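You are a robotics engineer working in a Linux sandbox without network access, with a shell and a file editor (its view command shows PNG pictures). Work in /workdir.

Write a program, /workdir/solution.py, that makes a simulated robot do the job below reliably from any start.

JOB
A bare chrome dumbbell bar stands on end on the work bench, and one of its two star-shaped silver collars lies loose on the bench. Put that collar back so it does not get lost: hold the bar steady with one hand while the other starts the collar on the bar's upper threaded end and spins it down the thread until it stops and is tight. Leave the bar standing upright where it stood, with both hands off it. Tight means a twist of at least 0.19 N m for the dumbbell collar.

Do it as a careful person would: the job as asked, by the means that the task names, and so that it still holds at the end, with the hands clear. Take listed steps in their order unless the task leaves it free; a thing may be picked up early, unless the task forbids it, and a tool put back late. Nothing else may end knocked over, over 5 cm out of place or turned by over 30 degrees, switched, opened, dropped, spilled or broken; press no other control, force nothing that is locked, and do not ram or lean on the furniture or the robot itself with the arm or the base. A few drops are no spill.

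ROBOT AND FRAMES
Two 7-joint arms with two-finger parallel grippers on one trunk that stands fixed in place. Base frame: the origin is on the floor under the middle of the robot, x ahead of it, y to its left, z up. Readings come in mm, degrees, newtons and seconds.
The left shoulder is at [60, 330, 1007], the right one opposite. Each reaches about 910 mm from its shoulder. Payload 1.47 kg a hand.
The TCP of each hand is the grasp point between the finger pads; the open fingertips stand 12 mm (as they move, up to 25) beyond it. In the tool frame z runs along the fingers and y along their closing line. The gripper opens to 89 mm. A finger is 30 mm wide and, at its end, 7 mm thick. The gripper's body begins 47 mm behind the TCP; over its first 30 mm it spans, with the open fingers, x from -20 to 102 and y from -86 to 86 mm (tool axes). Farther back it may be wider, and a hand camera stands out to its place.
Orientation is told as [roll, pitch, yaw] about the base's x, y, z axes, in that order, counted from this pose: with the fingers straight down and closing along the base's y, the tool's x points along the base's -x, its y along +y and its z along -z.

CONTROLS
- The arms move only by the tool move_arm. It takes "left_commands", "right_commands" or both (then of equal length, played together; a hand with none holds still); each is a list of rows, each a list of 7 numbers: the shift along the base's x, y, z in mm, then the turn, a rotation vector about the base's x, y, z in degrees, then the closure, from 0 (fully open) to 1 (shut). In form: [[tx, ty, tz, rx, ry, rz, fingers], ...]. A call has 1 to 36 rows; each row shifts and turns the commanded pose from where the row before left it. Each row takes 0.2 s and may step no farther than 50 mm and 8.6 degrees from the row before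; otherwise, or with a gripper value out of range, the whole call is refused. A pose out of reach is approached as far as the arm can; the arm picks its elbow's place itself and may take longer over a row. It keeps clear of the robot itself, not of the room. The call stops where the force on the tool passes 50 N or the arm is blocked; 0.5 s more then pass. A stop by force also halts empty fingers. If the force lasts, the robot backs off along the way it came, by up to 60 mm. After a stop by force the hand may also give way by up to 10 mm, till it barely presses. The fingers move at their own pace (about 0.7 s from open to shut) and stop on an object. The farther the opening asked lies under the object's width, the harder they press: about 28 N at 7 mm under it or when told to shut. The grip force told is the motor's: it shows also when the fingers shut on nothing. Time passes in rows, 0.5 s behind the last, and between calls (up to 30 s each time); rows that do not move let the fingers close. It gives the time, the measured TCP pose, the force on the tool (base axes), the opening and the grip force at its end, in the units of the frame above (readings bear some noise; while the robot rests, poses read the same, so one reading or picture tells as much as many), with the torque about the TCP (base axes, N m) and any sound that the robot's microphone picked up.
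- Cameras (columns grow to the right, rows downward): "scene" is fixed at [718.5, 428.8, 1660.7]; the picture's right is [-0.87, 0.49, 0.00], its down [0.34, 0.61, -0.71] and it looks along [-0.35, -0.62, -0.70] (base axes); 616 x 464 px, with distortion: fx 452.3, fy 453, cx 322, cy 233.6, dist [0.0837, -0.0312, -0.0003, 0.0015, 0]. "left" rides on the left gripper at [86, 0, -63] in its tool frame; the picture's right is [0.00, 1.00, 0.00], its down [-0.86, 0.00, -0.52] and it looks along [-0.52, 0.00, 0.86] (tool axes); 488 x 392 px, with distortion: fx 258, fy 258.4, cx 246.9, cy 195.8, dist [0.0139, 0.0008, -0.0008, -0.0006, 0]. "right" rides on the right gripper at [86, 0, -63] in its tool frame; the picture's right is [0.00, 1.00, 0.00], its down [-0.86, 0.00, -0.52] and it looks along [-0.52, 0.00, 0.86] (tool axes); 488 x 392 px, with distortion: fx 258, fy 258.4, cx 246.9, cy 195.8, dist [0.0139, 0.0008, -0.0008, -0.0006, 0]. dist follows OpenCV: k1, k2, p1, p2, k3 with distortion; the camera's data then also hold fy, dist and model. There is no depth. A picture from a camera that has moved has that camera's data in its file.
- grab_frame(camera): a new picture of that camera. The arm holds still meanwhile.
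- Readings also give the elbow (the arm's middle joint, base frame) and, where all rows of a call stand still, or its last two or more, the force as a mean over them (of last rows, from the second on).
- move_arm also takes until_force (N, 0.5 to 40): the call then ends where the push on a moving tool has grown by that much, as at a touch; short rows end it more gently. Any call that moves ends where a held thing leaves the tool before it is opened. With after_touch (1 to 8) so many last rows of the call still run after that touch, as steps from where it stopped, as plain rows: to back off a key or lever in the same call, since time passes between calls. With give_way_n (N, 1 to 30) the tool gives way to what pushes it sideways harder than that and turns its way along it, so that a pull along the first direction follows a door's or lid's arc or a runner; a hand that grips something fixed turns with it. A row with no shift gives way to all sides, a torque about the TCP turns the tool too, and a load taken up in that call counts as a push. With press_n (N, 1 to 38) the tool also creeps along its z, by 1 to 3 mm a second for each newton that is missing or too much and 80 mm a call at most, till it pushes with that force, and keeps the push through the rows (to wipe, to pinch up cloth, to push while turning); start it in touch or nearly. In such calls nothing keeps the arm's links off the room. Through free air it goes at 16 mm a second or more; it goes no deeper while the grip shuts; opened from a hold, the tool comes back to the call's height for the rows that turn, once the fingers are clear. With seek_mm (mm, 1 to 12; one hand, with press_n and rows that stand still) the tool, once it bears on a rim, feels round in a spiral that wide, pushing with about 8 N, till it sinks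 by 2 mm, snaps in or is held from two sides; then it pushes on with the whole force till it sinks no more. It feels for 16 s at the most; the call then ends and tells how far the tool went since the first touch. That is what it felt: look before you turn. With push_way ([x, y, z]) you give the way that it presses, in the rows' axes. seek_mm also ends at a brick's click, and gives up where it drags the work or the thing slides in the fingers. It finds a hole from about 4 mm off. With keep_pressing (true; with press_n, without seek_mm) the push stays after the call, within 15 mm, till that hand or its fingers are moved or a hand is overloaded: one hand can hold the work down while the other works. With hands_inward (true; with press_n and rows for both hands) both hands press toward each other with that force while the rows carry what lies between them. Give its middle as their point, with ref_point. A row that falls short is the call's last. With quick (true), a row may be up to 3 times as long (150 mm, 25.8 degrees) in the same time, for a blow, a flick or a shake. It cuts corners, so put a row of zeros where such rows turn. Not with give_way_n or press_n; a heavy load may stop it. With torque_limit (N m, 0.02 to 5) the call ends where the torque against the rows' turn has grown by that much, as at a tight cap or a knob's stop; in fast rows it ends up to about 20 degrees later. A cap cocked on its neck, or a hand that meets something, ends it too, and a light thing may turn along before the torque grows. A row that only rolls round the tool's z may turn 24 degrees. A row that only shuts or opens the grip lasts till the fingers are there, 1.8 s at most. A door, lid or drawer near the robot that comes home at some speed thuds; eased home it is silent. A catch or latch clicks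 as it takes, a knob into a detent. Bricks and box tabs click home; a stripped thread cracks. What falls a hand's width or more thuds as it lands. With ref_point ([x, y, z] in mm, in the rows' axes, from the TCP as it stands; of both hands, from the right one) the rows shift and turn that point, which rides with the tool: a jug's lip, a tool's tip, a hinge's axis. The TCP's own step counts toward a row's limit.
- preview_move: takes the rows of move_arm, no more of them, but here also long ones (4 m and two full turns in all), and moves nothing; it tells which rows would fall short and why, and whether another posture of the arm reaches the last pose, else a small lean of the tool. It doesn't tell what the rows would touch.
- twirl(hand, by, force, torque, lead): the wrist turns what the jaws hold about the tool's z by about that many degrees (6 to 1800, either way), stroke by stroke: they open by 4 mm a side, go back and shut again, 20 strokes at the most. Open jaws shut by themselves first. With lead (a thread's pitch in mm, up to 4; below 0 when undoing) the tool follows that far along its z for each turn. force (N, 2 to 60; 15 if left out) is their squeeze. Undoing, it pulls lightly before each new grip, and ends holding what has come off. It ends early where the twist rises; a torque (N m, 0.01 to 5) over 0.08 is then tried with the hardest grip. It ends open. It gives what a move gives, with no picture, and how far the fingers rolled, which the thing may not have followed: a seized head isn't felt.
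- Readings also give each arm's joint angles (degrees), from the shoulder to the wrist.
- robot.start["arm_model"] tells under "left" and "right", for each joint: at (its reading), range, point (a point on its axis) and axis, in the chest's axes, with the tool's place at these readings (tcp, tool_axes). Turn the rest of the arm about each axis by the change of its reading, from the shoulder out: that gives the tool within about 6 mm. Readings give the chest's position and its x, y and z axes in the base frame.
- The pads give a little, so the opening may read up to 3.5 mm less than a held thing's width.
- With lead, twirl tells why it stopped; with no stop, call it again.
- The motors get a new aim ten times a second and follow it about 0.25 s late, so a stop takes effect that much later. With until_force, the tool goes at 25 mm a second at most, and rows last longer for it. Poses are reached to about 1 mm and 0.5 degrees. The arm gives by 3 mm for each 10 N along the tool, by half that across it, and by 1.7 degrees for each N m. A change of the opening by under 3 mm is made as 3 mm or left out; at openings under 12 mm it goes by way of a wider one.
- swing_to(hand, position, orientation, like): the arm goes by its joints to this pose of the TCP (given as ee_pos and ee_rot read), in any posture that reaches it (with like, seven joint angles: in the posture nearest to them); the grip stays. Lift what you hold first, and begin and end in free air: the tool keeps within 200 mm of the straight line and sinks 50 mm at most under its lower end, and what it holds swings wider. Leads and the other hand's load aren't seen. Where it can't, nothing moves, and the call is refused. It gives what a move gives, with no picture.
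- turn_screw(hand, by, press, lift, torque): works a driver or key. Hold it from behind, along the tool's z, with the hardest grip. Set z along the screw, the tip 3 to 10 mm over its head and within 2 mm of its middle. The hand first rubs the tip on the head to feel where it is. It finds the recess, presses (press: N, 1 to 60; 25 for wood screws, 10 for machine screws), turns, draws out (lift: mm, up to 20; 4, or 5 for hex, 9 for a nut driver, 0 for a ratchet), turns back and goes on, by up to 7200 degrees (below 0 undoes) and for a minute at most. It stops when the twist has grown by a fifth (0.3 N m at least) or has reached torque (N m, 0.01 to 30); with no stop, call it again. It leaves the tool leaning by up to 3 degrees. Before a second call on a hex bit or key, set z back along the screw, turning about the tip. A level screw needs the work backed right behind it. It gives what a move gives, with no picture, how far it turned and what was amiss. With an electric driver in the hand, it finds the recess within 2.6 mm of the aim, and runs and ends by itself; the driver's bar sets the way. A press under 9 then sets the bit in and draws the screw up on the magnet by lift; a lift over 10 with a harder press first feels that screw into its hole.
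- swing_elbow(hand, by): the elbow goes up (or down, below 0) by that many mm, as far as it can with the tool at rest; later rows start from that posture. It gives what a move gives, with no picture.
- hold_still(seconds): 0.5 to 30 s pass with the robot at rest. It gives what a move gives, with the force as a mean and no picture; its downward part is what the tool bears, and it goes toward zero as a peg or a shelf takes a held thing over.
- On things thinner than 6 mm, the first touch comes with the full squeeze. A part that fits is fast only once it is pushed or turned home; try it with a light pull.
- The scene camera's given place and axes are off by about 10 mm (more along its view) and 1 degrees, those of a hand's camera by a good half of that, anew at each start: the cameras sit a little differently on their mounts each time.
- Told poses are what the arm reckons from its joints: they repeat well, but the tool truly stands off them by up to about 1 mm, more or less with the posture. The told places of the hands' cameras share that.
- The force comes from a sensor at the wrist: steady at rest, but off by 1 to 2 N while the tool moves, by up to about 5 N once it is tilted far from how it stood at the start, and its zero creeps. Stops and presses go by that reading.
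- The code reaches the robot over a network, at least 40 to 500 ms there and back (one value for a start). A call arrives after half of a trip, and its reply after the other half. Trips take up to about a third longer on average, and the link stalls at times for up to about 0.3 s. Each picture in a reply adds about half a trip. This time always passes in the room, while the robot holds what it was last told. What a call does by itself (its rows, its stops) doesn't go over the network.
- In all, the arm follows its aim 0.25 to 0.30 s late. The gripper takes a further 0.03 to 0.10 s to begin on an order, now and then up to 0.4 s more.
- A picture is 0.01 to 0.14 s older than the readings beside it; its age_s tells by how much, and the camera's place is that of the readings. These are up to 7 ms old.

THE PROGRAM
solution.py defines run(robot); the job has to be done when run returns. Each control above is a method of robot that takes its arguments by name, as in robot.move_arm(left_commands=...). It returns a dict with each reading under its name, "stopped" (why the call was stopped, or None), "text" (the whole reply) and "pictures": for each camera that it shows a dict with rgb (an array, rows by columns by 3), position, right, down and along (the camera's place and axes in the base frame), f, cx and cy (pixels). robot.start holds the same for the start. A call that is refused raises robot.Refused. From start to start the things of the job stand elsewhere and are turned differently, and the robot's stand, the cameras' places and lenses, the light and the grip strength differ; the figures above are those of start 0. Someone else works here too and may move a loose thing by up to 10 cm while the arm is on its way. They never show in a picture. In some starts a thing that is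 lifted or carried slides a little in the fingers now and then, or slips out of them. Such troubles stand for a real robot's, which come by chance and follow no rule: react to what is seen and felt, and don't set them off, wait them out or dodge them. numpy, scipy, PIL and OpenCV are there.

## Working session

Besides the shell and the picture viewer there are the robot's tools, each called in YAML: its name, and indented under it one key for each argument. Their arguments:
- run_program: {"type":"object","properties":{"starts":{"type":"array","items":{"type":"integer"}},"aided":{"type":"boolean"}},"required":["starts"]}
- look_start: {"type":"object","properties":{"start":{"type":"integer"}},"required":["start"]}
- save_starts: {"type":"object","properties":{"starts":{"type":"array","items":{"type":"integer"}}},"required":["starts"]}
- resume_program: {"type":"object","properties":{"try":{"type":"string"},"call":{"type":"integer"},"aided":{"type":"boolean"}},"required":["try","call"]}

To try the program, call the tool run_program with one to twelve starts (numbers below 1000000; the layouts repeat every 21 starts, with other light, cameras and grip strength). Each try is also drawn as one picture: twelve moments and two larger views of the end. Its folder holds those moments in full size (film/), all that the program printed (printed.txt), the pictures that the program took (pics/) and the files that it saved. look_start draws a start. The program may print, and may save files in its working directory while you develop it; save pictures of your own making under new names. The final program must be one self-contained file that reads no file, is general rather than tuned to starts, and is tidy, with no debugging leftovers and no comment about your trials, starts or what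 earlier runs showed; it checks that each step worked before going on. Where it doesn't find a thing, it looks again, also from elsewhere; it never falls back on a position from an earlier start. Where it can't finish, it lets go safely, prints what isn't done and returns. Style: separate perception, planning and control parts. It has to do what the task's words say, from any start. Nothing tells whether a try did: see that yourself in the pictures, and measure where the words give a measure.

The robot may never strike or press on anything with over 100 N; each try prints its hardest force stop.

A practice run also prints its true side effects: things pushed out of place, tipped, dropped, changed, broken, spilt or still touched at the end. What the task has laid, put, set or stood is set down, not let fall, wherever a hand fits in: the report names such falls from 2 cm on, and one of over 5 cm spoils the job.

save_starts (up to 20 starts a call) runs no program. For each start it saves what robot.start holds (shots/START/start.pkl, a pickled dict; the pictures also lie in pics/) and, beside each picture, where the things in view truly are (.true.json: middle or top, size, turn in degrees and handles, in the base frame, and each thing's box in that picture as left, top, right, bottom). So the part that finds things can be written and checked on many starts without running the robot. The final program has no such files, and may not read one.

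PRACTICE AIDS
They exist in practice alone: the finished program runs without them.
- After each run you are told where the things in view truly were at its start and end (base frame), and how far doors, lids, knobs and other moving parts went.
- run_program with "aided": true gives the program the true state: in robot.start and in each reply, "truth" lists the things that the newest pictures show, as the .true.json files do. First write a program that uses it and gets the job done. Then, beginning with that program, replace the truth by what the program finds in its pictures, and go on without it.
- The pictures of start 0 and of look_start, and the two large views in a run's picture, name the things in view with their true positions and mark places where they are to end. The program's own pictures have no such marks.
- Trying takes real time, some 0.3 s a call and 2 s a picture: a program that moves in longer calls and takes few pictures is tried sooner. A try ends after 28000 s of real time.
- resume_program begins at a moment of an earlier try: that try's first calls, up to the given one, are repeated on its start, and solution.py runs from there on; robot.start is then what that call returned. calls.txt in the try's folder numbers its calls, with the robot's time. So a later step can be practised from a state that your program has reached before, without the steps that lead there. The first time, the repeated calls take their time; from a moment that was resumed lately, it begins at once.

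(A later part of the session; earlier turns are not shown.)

```bash
cd /workdir && for s in 3 7; do grep "move_.* l p=" runs/017_start$s/log.txt | sed 's/F=.*q=/q=/' | cut -c1-120; echo; done; grep "move_.* r p=" runs/017_start7/log.txt | sed 's/F=.*q=/q=/' | head -8; grep -h "move_.* r p=" runs/01[67]*/log.txt | sed 's/.*q=//' | python -c "
import sys,numpy as np
q=np.array([eval(l) for l in sys.stdin]); print(q.min(0),q.max(0))"
```

```text
1 move_ 25  t=5.8 l p=[460.7, 358.5, 1323.8] q=[0, -33, -17, 109, 36, 70, -26]
3 move_ 7  t=9.0 l p=[439.6, 188.7, 1219.6] q=[-22, -54, 28, 132, 34, 51, 38]
5 move_ 14  t=13.5 l p=[516.6, 153.0, 1319.2] q=[12, -14, -2, 90, 28, 72, -66]
7 move_ 9  t=16.9 l p=[460.5, 357.5, 1323.7] q=[-5, -32, -14, 109, 40, 72, -28]
29 move_ 10  t=58.1 l p=[331.1, 126.7, 1253.2] q=[-1, -61, 16, 132, 35, 63, -28]
40 move_ 1  t=75.3 l p=[331.0, 127.0, 1253.4] q=[-1, -61, 16, 132, 35, 63, -28]
41 move_ 7  t=77.7 l p=[508.8, 160.5, 1161.8] q=[-19, -30, 31, 122, 25, 50, -18]
43 move_ 10  t=81.4 l p=[623.2, 116.4, 918.1] q=[-22, 30, 50, 100, -29, 53, 89]
45 move_ 9  t=84.9 l p=[669.2, 101.0, 830.6] q=[-11, 56, 52, 74, -44, 70, 22]
47 move_ 1  t=87.0 l p=[669.3, 100.8, 830.5] q=[-11, 56, 52, 74, -44, 70, 22]
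48 move_ 1  t=88.2 l p=[669.9, 101.0, 815.2] q=[-11, 58, 51, 74, -45, 69, 22]
49 move_ 4  t=90.0 l p=[669.8, 99.9, 784.8] q=[-10, 60, 49, 75, -46, 66, 23]
51 move_ 1  t=92.7 l p=[669.5, 99.8, 784.9] q=[-10, 60, 49, 75, -46, 66, 23]
53 move_ 3  t=94.9 l p=[669.8, 99.9, 815.0] q=[-11, 57, 50, 74, -44, 68, 22]
54 move_ 14  t=98.7 l p=[508.8, 159.9, 1189.4] q=[-40, 18, 78, 72, -18, 104, 13]
56 move_ 8  t=102.4 l p=[311.1, 187.1, 1253.9] q=[-28, -72, 13, 133, 47, 82, -40]
78 move_ 8  t=140.1 l p=[499.9, 83.6, 1189.7] q=[-100, -26, 102, 64, 27, 108, -16]
79 move_ 12  t=143.4 l p=[574.0, 105.6, 1171.1] q=[-130, -35, 124, 45, 30, 111, -109]
81 move_ 12  t=147.6 l p=[505.2, 84.9, 1169.6] q=[-98, -26, 102, 69, 26, 104, -23]
83 move_ 12  t=151.7 l p=[520.4, 8.8, 1169.2] q=[-115, -44, 98, 42, 50, 118, 77]
85 move_ 6  t=154.6 l p=[500.1, 84.0, 1190.1] q=[-101, -33, 92, 62, 36, 112, 29]
86 move_ 10  t=157.6 l p=[326.8, 138.5, 1253.7] q=[-16, -66, 18, 132, 45, 71, -36]

1 move_ 25  t=5.8 l p=[459.8, 357.9, 1325.0] q=[-1, -33, -17, 109, 37, 70, -27]
3 move_ 7  t=8.1 l p=[440.6, 190.9, 1218.8] q=[-23, -54, 28, 133, 35, 51, 37]
5 move_ 14  t=11.8 l p=[515.9, 151.0, 1319.4] q=[11, -14, -1, 90, 29, 73, -66]
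7 move_ 9  t=14.5 l p=[461.0, 357.0, 1324.1] q=[-7, -32, -14, 109, 40, 72, -29]
29 move_ 1  t=47.8 l p=[461.2, 357.4, 1324.7] q=[-7, -32, -14, 108, 40, 72, -29]
30 move_ 8  t=50.1 l p=[476.6, 196.5, 1159.6] q=[-10, -36, 21, 129, 21, 51, -16]
32 move_ 10  t=53.1 l p=[572.4, 164.8, 919.6] q=[-32, 15, 52, 116, -17, 46, 82]
34 move_ 9  t=55.8 l p=[620.5, 150.3, 829.3] q=[-23, 45, 52, 95, -39, 61, 24]
36 move_ 1  t=57.1 l p=[620.5, 150.8, 829.4] q=[-23, 45, 52, 95, -39, 60, 24]
37 move_ 1  t=58.0 l p=[620.0, 149.4, 815.3] q=[-22, 46, 51, 96, -40, 59, 24]
38 move_ 4  t=59.5 l p=[620.3, 149.8, 784.8] q=[-21, 48, 48, 96, -42, 56, 25]
40 move_ 1  t=61.3 l p=[620.4, 149.9, 785.2] q=[-21, 48, 49, 96, -42, 56, 25]
42 move_ 3  t=62.9 l p=[619.7, 150.4, 814.7] q=[-22, 45, 50, 96, -39, 58, 24]
43 move_ 14  t=66.5 l p=[476.8, 194.6, 1189.5] q=[-79, 12, 108, 83, -11, 101, 10]
45 move_ 8  t=69.0 l p=[263.2, 178.1, 1254.4] q=[-100, 72, 174, 134, -39, 81, 34]
77 move_ 8  t=119.1 l p=[457.0, 89.5, 1191.4] q=[-84, -6, 110, 77, 6, 100, -4]
78 move_ 12  t=122.2 l p=[532.4, 105.3, 1168.3] q=[-116, -21, 126, 65, 17, 102, -106]
80 move_ 12  t=125.5 l p=[456.9, 89.4, 1169.8] q=[-80, -2, 109, 82, 2, 97, -2]
82 move_ 12  t=128.8 l p=[475.2, 12.6, 1169.7] q=[-96, -28, 107, 64, 28, 106, 80]
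84 move_ 5  t=130.8 l p=[455.8, 87.8, 1190.5] q=[-81, -8, 104, 76, 9, 101, 44]
85 move_ 9  t=133.4 l p=[635.1, 178.6, 1255.4] q=[-77, 43, 114, 102, -42, 42, 21]

8 move_ 26  t=20.6 r p=[445.5, -387.4, 1324.0] q=[3, -38, -20, 112, 29, 66, -21]
10 move_ 8  t=23.2 r p=[448.7, -197.2, 1213.2] q=[-24, -54, 32, 134, 26, 46, 45]
12 move_ 14  t=27.0 r p=[513.6, -164.9, 1323.6] q=[12, -16, 0, 89, 17, 72, -58]
14 move_ 6  t=29.4 r p=[459.2, -328.0, 1259.7] q=[6, -31, -25, 117, 46, 76, -80]
16 move_ 8  t=31.9 r p=[458.8, -329.1, 1020.8] q=[16, -21, -48, 149, 73, 71, -132]
17 move_ 11  t=34.8 r p=[737.1, -176.9, 1018.9] q=[34, 21, -30, 110, 133, 43, -136]
19 move_ 4  t=36.5 r p=[818.4, -120.2, 975.2] q=[30, 43, -26, 90, 151, 52, -143]
21 move_ 6  t=38.6 r p=[884.7, -76.2, 974.0] q=[28, 59, -25, 62, 151, 40, -135]
[ -33  -74 -119   62   14   15 -172] [176  59  35 155 151  84  53]
```

```bash
cd /workdir && grep -l " r p=.*q=\[1[0-9][0-9]," runs/01[67]*/log.txt; for f in $(grep -l " r p=.*q=\[17[0-9]," runs/01[67]*/log.txt | head -1); do grep "move_.* r p=" $f | sed 's/F=.*q=/q=/' | awk 'NR>3 && (NR<12 || NR%4==0)'; done; grep -h "hold_.* r p=" runs/016_start1/log.txt | sed -n '20p' | cut -c1-200
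```

```text
runs/016_start0/log.txt
runs/017_start2/log.txt
runs/017_start5/log.txt
runs/017_start6/log.txt
14 move_ 6  t=30.7 r p=[458.8, -326.3, 1259.2] q=[20, -35, -32, 117, 39, 71, -75]
16 move_ 8  t=33.4 r p=[459.8, -327.7, 1020.7] q=[37, -36, -65, 150, 63, 56, -126]
17 move_ 6  t=35.4 r p=[609.0, -270.9, 1020.3] q=[91, -23, -98, 129, 86, 47, -134]
19 move_ 4  t=37.4 r p=[668.5, -189.5, 974.8] q=[119, -45, -112, 118, 99, 38, -157]
21 move_ 6  t=39.7 r p=[715.6, -126.5, 974.6] q=[134, -52, -115, 106, 102, 31, -160]
23 move_ 1  t=41.7 r p=[715.4, -126.2, 974.6] q=[134, -52, -114, 106, 102, 31, -160]
24 move_ 2  t=42.9 r p=[715.3, -126.4, 989.2] q=[133, -50, -113, 106, 102, 30, -158]
26 move_ 13 {'until_force': 2.5} t=46.8 r p=[715.4, -126.2, 993.3] q=[133, -50, -113, 106, 102, 30, -158]
27 move_ 1  t=48.1 r p=[715.6, -126.6, 993.2] q=[133, -50, -113, 106, 102, 30, -158]
84 move_ 11  t=133.6 r p=[678.7, -24.4, 993.2] q=[142, -51, -112, 105, 103, 28, -160]
88 move_ 11  t=145.7 r p=[603.6, 183.3, 993.1] q=[169, -58, -113, 91, 96, 22, -155]
96 move_ 2  t=154.8 r p=[602.4, 184.0, 988.9] q=[169, -60, -113, 91, 97, 23, -156]
112 move_ 8  t=182.1 r p=[602.7, 183.9, 988.8] q=[169, -59, -113, 91, 97, 23, -156]
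119 move_ 1  t=192.3 r p=[603.2, 183.5, 993.2] q=[169, -59, -113, 91, 97, 22, -156]
124 move_ 11  t=205.4 r p=[678.5, -23.9, 993.3] q=[141, -53, -110, 105, 102, 27, -160]
131 move_ 1  t=216.9 r p=[715.5, -126.5, 993.1] q=[132, -51, -111, 106, 100, 28, -157]
183 hold_ 0 {'seconds': 0.5} t=417.7 r p=[551.9, 59.7, 914.7] F=[-0.6, -0.13, 0.03] T=[0.02, 0.0, -0.06] gap=23.2 g=28.4 q=[36, 30, -16, 120, 124, 79, -150]
```

```bash
cd /workdir; ls; ls dev; wc -l solution.py dev/*.py; cat solution.py
```

```text
dev
pics
runs
shots
solution.py
start0
__pycache__
camu.py
ctl.py
data.py
f1.py
hleft.png
hright.png
k2.py
k3.py
kin.py
lib.py
m1.py
mont.py
rec.py
sc0.png
sc1.png
t1.py
t2.py
t3.py
t4.py
t5.py
vis.py
z.png
z2.png
  121 solution.py
   11 dev/camu.py
  137 dev/ctl.py
    7 dev/data.py
   16 dev/f1.py
   24 dev/k2.py
   29 dev/k3.py
   33 dev/kin.py
   59 dev/lib.py
   15 dev/m1.py
   12 dev/mont.py
   39 dev/rec.py
    6 dev/t1.py
   67 dev/t2.py
   27 dev/t3.py
   24 dev/t4.py
   25 dev/t5.py
  166 dev/vis.py
  818 total
import sys
sys.path.insert(0,'/workdir/dev')
from vis import *
from rec import Rec
SURVEY={'right':([((460,-430,1420),0),((440,-260,1300),55),((500,-120,1420),-45)],(720,-100,850)),
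        'left':([((480,400,1420),0),((440,260,1300),-55),((500,120,1420),45)],(720,0,800))}
THREAD=False
def run(robot):
    rb=Rec(robot); rig=Rig(rb); L,R=rig.left,rig.right
    V=[]
    def look(a,tag):
        rb.tag=tag; n=a if isinstance(a,str) else a.name; V.append(View(rb.grab_frame(camera=n)['pictures'][n]))
    def bar(): return np.array(rb.truth['bar']['centre'][:2])
    def col(): return np.array(rb.truth['collar']['centre'][:2]) if 'collar' in rb.truth else coarse_collar(V[:3])[0]
    def tr(tag): rb.note(tag,[(a,b['centre'],b['tilt']) for a,b in rb.truth.items()])
    for a in (L,R):
        eyes,T=SURVEY[a.name]
        for i,(C,r) in enumerate(eyes):
            p,ax=view_pose(a,C,T,r)
            if i==0: a.unfold(p,ax,[a.side*bearing(a.outward(p)),-20,0,90,10,70,0])
            else: a.go(p,ax)
            look(a,'survey')
        if a is L: a.go(*view_pose(a,eyes[0][0],T))
    b=bar(); c=col()
    sh=R.kin.shoulder[:2]; d=np.linalg.norm(b-sh); v=sh+(b-sh)*min(1,520/d)
    y0=hold_yaw(R,v); yaw=hold_yaw(R,b)
    p=at(v,BENCH+500)-180*heading(y0)
    R.unfold(p,side_axes(y0,30),[y0-70,-30,-10,125,55,80,-80]); look(R,'ready')
    R.go(at(p,BENCH+260),side_axes(y0,10))
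    R.go(at(b,BENCH+260)-180*heading(yaw),side_axes(yaw,10)); look(R,'far')
    b=bar()
    R.go(at(b,BENCH+215)-80*heading(yaw),side_axes(yaw)); look(R,'near')
    b=bar()
    R.go(at(b,BENCH+215),pace=15); look(R,'in')
    R.grip(32)
    def hook():
        R.go(at(R.pos,BENCH+HOOK_HEIGHT-4),pace=10); f0=R.force()
        R.step([0,0,9],pace=0.7,until_force=2.5)
        R.grip(0); return f0[2]
    f0=hook(); look(R,'hooked')
    def bear(want,f0):
        for i in range(6):
            load=f0-R.force()[2]
            if abs(load-want)<0.8: break
            R.step([0,0,0.85*(want-load)/3.3],pace=1)
    def slide(to,want,f0):
        a=R.pos[:2]; dy=hold_yaw(R,to)-bearing(R.axes[:,2]); n=int(np.ceil(np.linalg.norm(to-a)/60))
        w=np.sin(np.linspace(0,np.pi,10)[1:-1]); w/=w.sum()
        bear(want,f0); loads=[]; dz=0
        for k in range(n):
            mv=np.r_[(to-a)/n,dz,0,0,dy/n]
            R.play([mv*x for x in w]+[np.zeros(6)]*3)
            load=f0-R.read('mean force')[2]; loads.append(load); dz=0.8*(want-load)/3.3
        bear(0,f0); look(L,'slid'); rb.note('loads',np.array(loads),'tilt',rb.truth['bar']['tilt'],'off',bar()-to)
    edge=c[0]-170; lsh=L.kin.shoulder[:2]
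    spot=np.array([edge+55,max(330-np.sqrt(max(0,562**2-(edge+55-60)**2)),60)])
    home=R.pos[:2].copy()
    def seg(p,a,b):
        t=np.clip((p-a)@(b-a)/((b-a)@(b-a)),0,1); return np.linalg.norm(a+t*(b-a)-p)
    def watch(xy):
        r=heading(hold_yaw(R,xy)+75)
        eye=at(xy,BENCH+600)+260*r
        reach=eye[:2]-lsh; eye[:2]=lsh+reach*min(1,600/np.linalg.norm(reach))
        L.go(*view_pose(L,eye,at(xy,BENCH+30)))
    if seg(b,lsh,c)<150:
        park=b+np.array([0,-1])*(165-seg(b,lsh,c)); watch(park); slide(park,13,f0)
    for attempt in range(3):
        c=col(); out=L.outward(c); dc=np.linalg.norm(c-lsh); L.grip(89)
        L.go(at(c,BENCH+400)-out*max(150,dc-480),top_axes(L,c,0,35)); look(L,'collar0')
        c=col(); out=L.outward(c); dc=np.linalg.norm(c-lsh)
        L.go(at(c,BENCH+160)-out*max(50,dc-640),top_axes(L,c,70,10)); look(L,'collar1')
        c=col()
        L.go(at(c,BENCH+70)-out*max(0,dc-700),top_axes(L,c)); look(L,'collar2')
        c=col(); L.grip(76); L.go(at(c,BENCH+55)); L.go(at(c,BENCH+25),pace=8); look(L,'collar3'); L.grip(0); look(L,'held0')
        L.step([0,0,30],pace=10)
        L.go(at(c,BENCH+430)-out*max(150,dc-480)); look(L,'held'); tr('picked')
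        if L.gap>50: break
    watch(spot); slide(spot,13,f0)
    def settle():
        R.grip(29); R.step([0,0,-4],pace=2); R.force()
    settle()
    R.go(at(R.pos,BENCH+HOLD_HEIGHT),pace=10); R.grip(0); look(L,'stood'); tr('low')
    t=bar(); out=L.outward(t)
    L.go(at(t,BENCH+430)-55*out,top_axes(L,t))
    for yw in (-90,0,90):
        ax=top_axes(L,t,yw); L.go(at(t,BENCH+410)-55*ax[:,0],ax); look(L,'tiptop')
    if THREAD and L.gap>50:
        ax=top_axes(L,t,130); L.go(at(t,BENCH+400),ax); look(L,'over')
        cc=np.array(rb.truth['collar']['centre']); L.go(at(L.pos[:2]+bar()-cc[:2],BENCH+395)); fl=L.force()
        L.step([0,0,-20],pace=1,until_force=4); rb.note('touch',L.pos,L.force()-fl); z0=L.pos[2]
        def twist(a,**k):
            return L.step([0,0,-a*PITCH/360],[0,0,-a],**k)
        twist(96); rb.note('turned',L.pos,L.force()-fl)
        L.step([0,0,3],pace=1); rb.note('pull',L.pos,L.force()-fl); pull=(L.force()-fl)[2]; L.step([0,0,-3],pace=1)
        if pull<-3:
            twist(164); done=260; floor=None; xy=L.pos[:2]; top=z0-25
            while done<5000:
                L.grip(72); L.play([[0,0,0,0,0,260/11]]*11)
                z=z0-4-done*PITCH/360
                if floor is None and z-5<top-42:
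                    L.go(at(xy,top-42),pace=3); L.step([0,0,-10],pace=0.7,until_force=3); floor=L.pos[2]+0.8; rb.note('floor',floor,top)
                if floor: z=max(z,floor+4.7)
                L.go(at(xy,z),ax,pace=3); L.grip(0); a0=L.read('joint angles')[6]
                ok=twist(260,torque_limit=0.17); done+=a0-L.read('joint angles')[6]
                if not ok: rb.note('stop at',done,L.pos,L.force()-fl); break
            L.grip(72); L.go(at(xy,floor+1.2)); L.play([[0,0,0,0,0,(a0-L.read('joint angles')[6]-40)/11]]*11)
            def tq():
                o=[]
                for i in range(4): L.force(); o.append([L.read('ft_torque')[2],R.read('ft_torque')[2]])
                return np.mean(o,0)
            t0=tq(); L.grip(0); T=[]
            for i in range(22):
                twist(4); T.append(tq()-t0)
                if T[-1][0]>0.3: break
            rb.note('twist',(np.array(T).T*100).round().astype(int).tolist(),'gap',L.gap)
            L.grip(76); tr('tight')
        L.go(at(L.pos,BENCH+400),pace=15); look(L,'done')
    L.go(at(t,BENCH+430)-55*out,top_axes(L,t,50)); 
    watch(home); look(L,'held'); rb.note('gap',L.gap,L.pos,L.axes[:,2]*100,np.array(rb.truth['collar']['centre'])); 
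    R.grip(30); f0=hook(); slide(home,13,f0); settle(); R.grip(89)
    R.step(-120*R.axes[:,2],pace=15); look(L,'end'); look(R,'end'); tr('end')
```

```bash
cd /workdir; cat dev/ctl.py; cat dev/rec.py; cat dev/data.py
```

```text
import numpy as np
from scipy.spatial.transform import Rotation

BENCH = 760.0
BAR_LENGTH = 360.0
HOOK_HEIGHT = 233.5
HOLD_HEIGHT = 155.0
PITCH = 6.5
UP = np.array([0.0, 0.0, 1.0])
FINGERS_DOWN = np.diag([-1.0, 1.0, -1.0])
CAMERA_IN_TOOL = np.array([86.0, 0.0, -63.0])
MAX_GAP = 89.0

def unit(v):
    return np.asarray(v, float) / np.linalg.norm(v)
def at(xy, z):
    return np.array([xy[0], xy[1], z], float)
def heading(angle):
    return np.array([np.cos(np.radians(angle)), np.sin(np.radians(angle)), 0.0])
def bearing(v):
    return np.degrees(np.arctan2(v[1], v[0]))
def turn(axis, angle):
    return Rotation.from_rotvec(np.asarray(axis) * angle, degrees=True).as_matrix()
def tool_axes(x, z):
    return np.column_stack([x, np.cross(z, x), z])

class Kinematics:
    def __init__(self, model, chest):
        self.zero = np.array(model["at"], float)
        self.limits = np.array(model["range"], float)
        self.points = np.array(model["point"]) + chest
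        self.axes = np.array([unit(a) for a in model["axis"]])
        self.tcp = np.array(model["tcp"]) + chest
        self.tool = np.array(model["tool_axes"]).T
        self.shoulder = self.points[0]
    def forward(self, joints):
        steps = Rotation.from_rotvec(self.axes * (joints - self.zero)[:, None], degrees=True).as_matrix()
        rot, shift, points, axes = np.eye(3), np.zeros(3), [], []
        for point, axis, step in zip(self.points, self.axes, steps):
            points.append(rot @ point + shift)
            axes.append(rot @ axis)
            shift = shift + rot @ (point - step @ point)
            rot = rot @ step
        return rot @ self.tcp + shift, rot @ self.tool, np.array(points), np.array(axes)
    def solve(self, pos, axes, seed):
        joints = np.array(seed, float)
        for _ in range(60):
            tcp, tool, points, hinges = self.forward(joints)
            error = np.r_[pos - tcp, 200 * Rotation.from_matrix(axes @ tool.T).as_rotvec()]
            size = np.linalg.norm(error)
            if size < 0.2:
                return joints
            jac = np.vstack([np.cross(hinges, tcp - points).T, 200 * hinges.T])
            step = jac.T @ np.linalg.solve(jac @ jac.T + 100 * np.eye(6), error * min(1, 80 / size))
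            joints = np.clip(joints + np.degrees(step), self.limits[:, 0] + 4, self.limits[:, 1] - 4)
        return None

class Arm:
    def __init__(self, rig, name):
        self.rig, self.name, self.closure = rig, name, 0.0
        start = rig.robot.start
        self.kin = Kinematics(start["arm_model"][name], np.array(start["chest position"]))
        self.side = 1 if name == "right" else -1
    def read(self, key):
        return np.array(self.rig.reply[f"{self.name}_{key}"], float)
    @property
    def pos(self): return self.read("ee_pos")
    @property
    def axes(self): return Rotation.from_euler("xyz", self.read("ee_rot"), degrees=True).as_matrix() @ FINGERS_DOWN
    @property
    def gap(self): return float(self.read("finger_gap"))
    def outward(self, point):
        return unit(at(point - self.kin.shoulder[:len(point)], 0))
    def play(self, steps, **options):
        rows = [[*map(float, step), self.closure] for step in steps]
        for i in range(0, len(rows), 36):
            reply = self.rig.call("move_arm", **{f"{self.name}_commands": rows[i:i + 36]}, **options)
            if reply["stopped"]:
                return False
        return True
    def step(self, shift=(0, 0, 0), spin=(0, 0, 0), pace=30.0, **options):
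        move = np.r_[shift, spin].astype(float)
        count = int(np.ceil(max(np.linalg.norm(move[:3]) / pace, np.linalg.norm(move[3:]) / 8, 1)))
        return self.play([move / count] * count, **options)
    def go(self, pos, axes=None, **options):
        spin = np.zeros(3) if axes is None else Rotation.from_matrix(axes @ self.axes.T).as_rotvec(degrees=True)
        return self.step(pos - self.pos, spin, **options)
    def swing(self, pos, axes, seed):
        like = self.kin.solve(pos, axes, seed)
        angles = Rotation.from_matrix(axes @ FINGERS_DOWN).as_euler("xyz", degrees=True)
        self.rig.call("swing_to", hand=self.name, position=pos.tolist(), orientation=angles.tolist(), like=like.tolist())
    def unfold(self, pos, axes, seed):
        now, goal = self.read("joint angles"), self.kin.solve(pos, axes, seed)
        count = int(np.abs(goal - now).sum() / 4) + 1
        poses = [self.kin.forward(now + (goal - now) * t)[:2] for t in np.linspace(0, 1, count + 1)]
        steps, last = [], poses[0]
        def diff(a, b):
            return np.r_[b[0] - a[0], Rotation.from_matrix(b[1] @ a[1].T).as_rotvec(degrees=True)]
        for before, pose in zip(poses, poses[1:]):
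            d = diff(last, pose)
            if np.linalg.norm(d[:3]) > 35 or np.linalg.norm(d[3:]) > 8:
                steps.append(diff(last, before)); last = before
        self.play(steps + [diff(last, poses[-1])])
    def grip(self, gap):
        self.closure = float(1 - gap / MAX_GAP)
        self.play([np.zeros(6)])
    def force(self):
        self.rig.call("hold_still", seconds=0.5)
        return self.read("mean force")

class Rig:
    def __init__(self, robot):
        self.robot, self.reply = robot, robot.start
        self.left, self.right = Arm(self, "left"), Arm(self, "right")
    def call(self, control, **arguments):
        self.reply = getattr(self.robot, control)(**arguments)
        return self.reply

def view_pose(arm, eye, target, roll=0.0):
    eye = np.asarray(eye, float)
    sight = unit(np.asarray(target) - eye)
    hint = UP + arm.outward(eye)
    top = turn(sight, roll) @ unit(hint - sight * (hint @ sight))
    axes = turn(np.cross(sight, top), 24) @ tool_axes(top, sight)
    return eye - axes @ CAMERA_IN_TOOL, axes

def side_axes(yaw, pitch=0.0):
    ahead = heading(yaw)
    return turn(np.cross(UP, ahead), pitch) @ tool_axes(UP, ahead)

def hold_yaw(arm, xy):
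    reach = xy - arm.kin.shoulder[:2]
    return bearing(reach) + np.interp(np.linalg.norm(reach), [600, 780, 860], [40, 32, 17])

def top_axes(arm, xy, yaw=0.0, lean=0.0):
    out = arm.outward(xy)
    return turn(np.cross(out, UP), lean) @ turn(UP, yaw) @ tool_axes(out, -UP)
import pickle, numpy as np
np.set_printoptions(precision=1,suppress=True,linewidth=200)
class Rec:
    """proxy that logs calls and saves pictures"""
    def __init__(s,robot,verbose=False):
        s._r=robot; s.start=robot.start; s.Refused=robot.Refused; s.last=robot.start; s.n=0; s.k=0; s.verbose=verbose
        s.tag=''; s.log=open('log.txt','w'); s.truth={}; s._t(robot.start)
        pickle.dump({k:v for k,v in robot.start.items()},open('start.pkl','wb'))
    def _t(s,r):
        for t in r.get('truth',[]):
            if t['name']=='lower dumbbell': s.truth['bar']=t
            elif t['name']=='dumbbell collar' and abs(t['centre'][2]-830)>3: s.truth['collar']=t
    def note(s,*a):
        print(*a); print('#',*a,file=s.log,flush=True)
    def __getattr__(s,name):
        f=getattr(s._r,name)
        def g(**k):
            try: r=f(**k)
            except s.Refused as e:
                print(s.n,name,'REFUSED',e,file=s.log,flush=True); raise
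            s.n+=1; s._t(r)
            if name=='grab_frame':
                cam=k['camera']
                pickle.dump({'pic':r['pictures'][cam],'cam':cam,'tag':s.tag,'truth':dict(s.truth),'state':{a:b for a,b in s.last.items() if a not in('pictures','arm_model')}},open(f'v{s.k:02d}.pkl','wb'))
                print(s.n,f'grab {cam} v{s.k:02d} {s.tag}',file=s.log,flush=True); s.k+=1
            elif 'left_ee_pos' in r:
                s.last=r
                hs=[h for h in('left','right') if h+'_commands' in k or k.get('hand')==h] or ['left','right']
                o={a:b for a,b in k.items() if not a.endswith('commands') and a not in('position','orientation','like','hand')}
                for h in hs:
                    print(s.n,name[:5],len(k.get(h+'_commands',[])),o or '',f"t={r['t']} {h[0]} p={r[h+'_ee_pos']} F={r.get(h+'_mean force',r[h+'_ft_force'])} T={r[h+'_ft_torque']} gap={r[h+'_finger_gap']} g={r[h+'_grasp_force']} q={[round(v) for v in r[h+'_joint angles']]}",file=s.log)
                if r.get('stopped'): print('    STOPPED',r['stopped'][:90],file=s.log)
                ex=[l[:160] for l in r['text'].split('\n') if l and not l.startswith(('left_','right_','t:','chest','left joints','right joints','stopped in'))]
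                if ex: print('    ',ex,file=s.log)
                tr=[(a,b['centre'],b['yaw'],b['tilt']) for a,b in s.truth.items()]
                if tr!=s.__dict__.get('tr'): print('     truth',tr,file=s.log)
                s.tr=tr; s.log.flush()
            return r
        return g
import glob,pickle,numpy as np
np.set_printoptions(precision=2,suppress=True,linewidth=200)
def load(run):
    out=[pickle.load(open(f,'rb')) for f in sorted(glob.glob(f'/workdir/runs/{run}/v*.pkl'))]
    for i,v in enumerate(out): v['i']=i
    return out
def runs(*pats): return [d.split('/')[-1] for p in pats for d in sorted(glob.glob(f'/workdir/runs/{p}_start*'))]
```

```bash
cd /workdir; cat dev/vis.py; cat dev/t4.py; cat dev/t5.py; cat dev/mont.py
```

```text
import itertools
import cv2, numpy as np
from scipy.optimize import least_squares
from scipy.spatial.transform import Rotation
from ctl import *

FINGER_ROW = 232

class View:
    def __init__(self, picture, mount, holding=False):
        self.picture, self.mount, self.holding = picture, mount, holding
        rgb = picture["rgb"].astype(np.float32) + 10
        self.light = np.log(rgb.mean(axis=2))
        self.warmth = np.log(rgb[..., 0] / rgb[..., 2])
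        self.told = Rotation.from_matrix(np.column_stack([picture[k] for k in ("right", "down", "along")])).as_matrix()
        self.fields = {}
    def pose(self):
        return (self.picture["position"] + self.told @ self.mount[:3],
                self.told @ Rotation.from_rotvec(self.mount[3:], degrees=True).as_matrix())
    def project(self, points):
        origin, axes = self.pose()
        local = (points - origin) @ axes
        depth = np.maximum(local[..., 2], 1.0)
        x, y = np.clip(local[..., 0] / depth, -2, 2), np.clip(local[..., 1] / depth, -2, 2)
        k1, k2, p1, p2, k3 = self.picture["dist"]
        r2 = x * x + y * y
        gain = 1 + r2 * (k1 + r2 * (k2 + r2 * k3))
        u = x * gain + 2 * p1 * x * y + p2 * (r2 + 2 * x * x)
        v = y * gain + p1 * (r2 + 2 * y * y) + 2 * p2 * x * y
        p = self.picture
        return np.stack([p["f"] * u + p["cx"], p["fy"] * v + p["cy"]], -1)
    def rays(self, pixels):
        p = self.picture
        lens = np.array([[p["f"], 0, p["cx"]], [0, p["fy"], p["cy"]], [0, 0, 1]])
        flat = cv2.undistortPoints(pixels.reshape(-1, 1, 2), lens, np.array(p["dist"])).reshape(-1, 2)
        rays = np.c_[flat, np.ones(len(flat))]
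        return rays / np.linalg.norm(rays, axis=1)[:, None]
    def clear(self, pixels):
        h, w = self.light.shape
        u, v = pixels[..., 0], pixels[..., 1]
        inside = (u > 1) & (u < w - 2) & (v > 1) & (v < h - 2)
        off = np.abs(u - self.picture["cx"])
        if self.holding:
            return inside & ((v < 175) | ((v < FINGER_ROW) & (off > 90)))
        return inside & ((v < FINGER_ROW) | (off < 60))
    def edges(self, blur, power):
        if (blur, power) not in self.fields:
            pair = cv2.GaussianBlur(np.dstack([self.light, self.warmth]), (0, 0), blur)
            gy, gx = np.gradient(pair * blur, axis=(0, 1))
            xx, yy, xy = (gx * gx).sum(2), (gy * gy).sum(2), (gx * gy).sum(2)
            self.fields[blur, power] = (np.dstack([yy - xx, -2 * xy]) / (xx + yy + 0.03 ** 2)[..., None] ** power).astype(np.float32)
        return self.fields[blur, power]

def sample(image, pixels):
    return cv2.remap(image, pixels.astype(np.float32), None, cv2.INTER_LINEAR)

def grid(x0, x1, y0, y1, cell, z):
    x, y = np.meshgrid(np.arange(x0, x1, cell), np.arange(y0, y1, cell), indexing="ij")
    return np.stack([x, y, np.full(x.shape, z)], -1).astype(float)

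class Camera:
    def __init__(self):
        self.mount, self.learnt, self.pairs = np.zeros(6), [], []
    def learn(self, view):
        grey = cv2.cvtColor(view.picture["rgb"], cv2.COLOR_RGB2GRAY)
        pixels = np.dstack(np.meshgrid(np.arange(grey.shape[1]), np.arange(grey.shape[0])))
        sift = cv2.SIFT_create(contrastThreshold=0.012, enable_precise_upscale=True)
        keys, marks = sift.detectAndCompute(grey, view.clear(pixels).astype(np.uint8))
        if len(keys) < 20:
            return
        rays = view.rays(np.array([k.pt for k in keys]))
        for other, other_rays, other_marks in self.learnt:
            good = [a for a, b in cv2.BFMatcher().knnMatch(marks, other_marks, k=2) if a.distance < 0.78 * b.distance]
            if len(good) > 10 and np.linalg.norm(view.pose()[0] - other.pose()[0]) > 60:
                self.pairs.append((view, rays[[m.queryIdx for m in good]], other, other_rays[[m.trainIdx for m in good]]))
        self.learnt.append((view, rays, marks))
        for scale in (4, 1, 0.4):
            self.mount[:] = least_squares(self.misses, self.mount.copy(), loss="cauchy", f_scale=scale).x
    def misses(self, mount):
        self.mount[:] = mount
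        misses = [0.3 * mount / [6, 6, 6, 0.6, 0.6, 0.6]]
        for one, one_rays, two, two_rays in self.pairs:
            (o1, a1), (o2, a2) = one.pose(), two.pose()
            d1, d2 = one_rays @ a1.T, two_rays @ a2.T
            n1, n2 = np.cross(o2 - o1, d1), np.cross(o2 - o1, d2)
            misses.append(one.picture["f"] * (n1 * d2).sum(1) / np.sqrt((n1 * n1 + n2 * n2).sum(1)))
        return np.concatenate(misses)

def rim(height, radius, span=180, count=24):
    return [(height, radius, a, 0) for a in np.radians(np.linspace(-span, span, count, endpoint=False) + span / count)]
def flank(low, high, radius=12.3):
    return [(h, radius, s, 1) for h in np.arange(low, high, 8.0) for s in (-1, 1)]

TIP = np.array(rim(360, 10.3, count=48))
BAR = np.array(flank(4, 50) + flank(120, 235) + flank(268, 358) + rim(360, 10.3, count=12) + rim(0, 11, 80, 6)
               + rim(257.5, 21, 140, 14) + rim(247.5, 21, 80, 6) + rim(112.5, 21, 140, 14) + rim(102.5, 21, 80, 6))
HUB = np.array(rim(20, 12.5, count=40) + rim(20, 18, count=24))

def edge_scores(view, shape, poses, blur, power):
    """poses: foot x, foot y, lean x, lean y, dz"""
    height, radius, angle, side = shape.T
    x = poses[:, [0]] + height * poses[:, [2]]
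    y = poses[:, [1]] + height * poses[:, [3]]
    eye = view.pose()[0]
    dx, dy = eye[0] - x, eye[1] - y
    graze = np.arccos(np.minimum(radius / (np.hypot(dx, dy) + 1e-6), 1))
    a = np.arctan2(dy, dx) + angle * np.where(side, graze, 1)
    cos, sin = np.cos(a), np.sin(a)
    points = np.stack([x + radius * cos, y + radius * sin, BENCH + height + poses[:, [4]]], -1)
    along = np.stack([-sin * (1 - side), cos * (1 - side), side + 0 * a], -1)
    pixels = view.project(points)
    du, dv = np.moveaxis(view.project(points + along) - pixels, -1, 0)
    field = sample(view.edges(blur, power), pixels)
    match = (field[..., 0] * (du * du - dv * dv) + field[..., 1] * 2 * du * dv) / (du * du + dv * dv + 1e-9)
    seen = view.clear(pixels)
    return (match * seen).sum(1), seen.sum(1)

def agreement(views, shape, poses, blur, power=1.0):
    total, seen = np.sum([edge_scores(v, shape, poses, blur, power) for v in views], axis=0)
    return total / np.maximum(seen, 0.6 * len(shape) * len(views))

def refine(views, shape, pose, ways, stages):
    pose = np.array(pose, float)
    for step, count, blur, power in stages:
        offsets = np.array(list(itertools.product(range(-count, count + 1), repeat=len(ways)))) * step
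        poses = pose + offsets @ np.array(ways)
        pose = poses[np.argmax(agreement(views, shape, poses, blur, power))]
    return pose, agreement(views, shape, pose[None], 1.0)[0]

SHIFT = [(1, 0, 0, 0, 0), (0, 1, 0, 0, 0)]
RISE = [(0, 0, 0, 0, 1)]
FINE = [(1.0, 3, 1.0, 0.8), (0.3, 3, 0.8, 0.7), (0.1, 2, 0.8, 0.7)]

def find_bar(views, area):
    cells = grid(*area, 4.0, 0).reshape(-1, 3)
    poses = np.c_[cells, np.zeros((len(cells), 2))]
    scores = np.concatenate([agreement(views, BAR, part, 1.2) for part in np.array_split(poses, len(poses) // 3000 + 1)])
    best = poses[np.argmax(scores)]
    rival = scores[np.linalg.norm(poses - best, axis=1) > 40].max()
    pose, score = refine(views, BAR, best, SHIFT, FINE)
    return pose[:2], score, rival

def collar_scores(view, plane, cell):
    pixels = view.project(plane)
    warmth = sample(view.warmth, pixels)
    k = np.arange(-44, 44.1, cell)
    dx, dy = np.meshgrid(k, k, indexing="ij")
    r, a = np.hypot(dx, dy), np.arctan2(dy, dx)
    def mean(mask, weight=1.0):
        return cv2.filter2D(warmth, -1, (mask * weight / mask.sum()).astype(np.float32))
    body = mean((r > 12) & (r < 21))
    around = np.sort([mean((r > 35) & (r < 43) & (np.cos(a - s) > 0.9)) for s in np.arange(8) * np.pi / 4], axis=0)
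    ring = (r > 22) & (r < 29)
    star = np.hypot(mean(ring, np.cos(6 * a)), mean(ring, np.sin(6 * a)))
    ok = cv2.erode(view.clear(pixels).astype(np.uint8), (r < 34).astype(np.uint8)) > 0
    return np.where(ok, np.clip((around[2] - body) / 0.5, 0, 1) * star, 0), ok

def find_collar(views, area):
    plane = grid(*area, 2.0, BENCH + 11)
    total, seen = np.sum([collar_scores(v, plane, 2.0) for v in views], axis=0)
    score = total / np.maximum(seen, 0.66 * len(views))
    i = np.unravel_index(np.argmax(score), score.shape)
    far = np.linalg.norm(plane - plane[i], axis=-1) > 50
    return plane[i][:2], score[i], score[far].max()
def coarse_collar(views):
    return find_collar(views,(420,1000,-400,450))
import sys,time; sys.path.insert(0,'dev')
from vis import *; from data import *
def prep(run):
    D=load(run); C={'left':Camera(),'right':Camera()}
    for d in D:
        d['v']=View(d['pic'],C[d['cam']].mount,d['cam']=='left' and 50<d['state']['left_finger_gap']<65)
        d['bar']=np.array(d['truth']['bar']['centre'][:2])
    return D,C
if __name__=='__main__':
  for run in runs(*sys.argv[1:]):
    D,C=prep(run); g=lambda t:[d for d in D if d['tag']==t]
    for d in g('survey'): C[d['cam']].learn(d['v'])
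    t=time.time(); b=D[5]['bar']; xy,s,r=find_bar([d['v'] for d in g('survey')],(440,1000,-450,300))
    o=f"{run[4:]} survey {xy-b} {s:.2f} {r:.2f} {time.time()-t:.1f}s"
    C['right'].learn(g('ready')[0]['v'])
    for tag in('far','near','in'):
        d=g(tag)[0]; b=d['bar']
        if tag=='far': C['right'].learn(d['v'])
        if tag=='in': p,s=refine([d['v']],BAR,[*(b+[3,-2]),0,0,0],SHIFT,[(1.5,5,2,1)]+FINE); xy,r=p[:2],0
        else: xy,s,r=find_bar([d['v']],(b[0]-121,b[0]+120,b[1]-119,b[1]+120))
        from kin import rpy2R
        e=(rpy2R(g('in')[0]['state']['right_ee_rot']).T@at(xy-b,0))[1:]
        o+=f" | {tag} {e} {s:.2f} {r:.2f}"
    print(o)
import sys,time; sys.path.insert(0,'dev')
from t4 import *
LEAN=[(-235/360,0,1/360,0,0),(0,-235/360,0,1/360,0)]
for run in runs(*sys.argv[1:]):
    D,C=prep(run); g=lambda t:[d for d in D if d['tag']==t]
    for d in g('survey'): C[d['cam']].learn(d['v'])
    c=np.array(g('collar1')[0]['truth']['collar']['centre'][:2])
    xy,s,r=find_collar([d['v'] for d in g('survey')],(420,1000,-400,450))
    o=f"{run[4:]} survey {xy-c} {s:.3f} {r:.3f}"
    for tag in('collar0','collar1','collar2','collar3'):
        d=g(tag)[0]
        if tag<'collar2': C['left'].learn(d['v'])
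        xy,s,r=find_collar([d['v']],(c[0]-161,c[0]+160,c[1]-159,c[1]+160))
        p,s2=refine([d['v']],HUB,[*(xy if s>0.02 else c),0,0,0],SHIFT,[(1.5,5,1.5,1)]+FINE)
        o+=f" |{tag[-1]} {s:.3f} {r:.3f} {p[:2]-c} {s2:.2f}"
    print(o)
    o='   tip'; E=[]
    for d in g('tiptop'):
        p,s=refine([d['v']],TIP,[*(d['bar']+[2,-1]),0,0,0],SHIFT,[(1,8,1.5,1)]+FINE); o+=f' {p[:2]-d["bar"]} {s:.2f}'; E.append(p[:2]-d['bar'])
    o+=f' mean {(E[0]+E[2])/2}  lean'
    for d in g('slid')+g('end')[:1]:
        p=np.array([*(d['bar']+[2,-1]),0,0,0]); 
        p,s=refine([d['v']],BAR,p,SHIFT+[np.array(w)*3 for w in LEAN],[(2.5,3,1.5,1),(1,2,1,0.8),(0.4,2,0.8,0.7)])
        o+=f" {np.degrees(p[2:4]).round(1)}({d['truth']['bar']['tilt']}) {s:.2f}"
    print(o)
import sys,pickle,cv2,numpy as np,glob
# mont.py scale ncols rundir:ids ...
sc=float(sys.argv[1]); nc=int(sys.argv[2]); ims=[]
for a in sys.argv[3:]:
    d,ids=a.split(':')
    fs=sorted(glob.glob(f'/workdir/runs/{d}/v*.pkl'))
    if ids: fs=[f for f in fs if any((int(i.split('-')[0])<=int(f.split('/v')[-1][:-4])<=int(i.split('-')[-1])) for i in ids.split(','))]
    for f in fs:
        v=pickle.load(open(f,'rb')); im=cv2.resize(v['pic']['rgb'][:,:,::-1],(int(488*sc),int(392*sc)),interpolation=cv2.INTER_CUBIC)
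        cv2.putText(im,f.split('/')[-1][:-4]+' '+v['cam'][0]+' '+v['tag'],(5,20),0,0.6,(0,0,255),2); ims.append(im)
while len(ims)%nc: ims.append(ims[0]*0)
cv2.imwrite('/workdir/dev/z.png',np.vstack([np.hstack(ims[i:i+nc]) for i in range(0,len(ims),nc)]))
```

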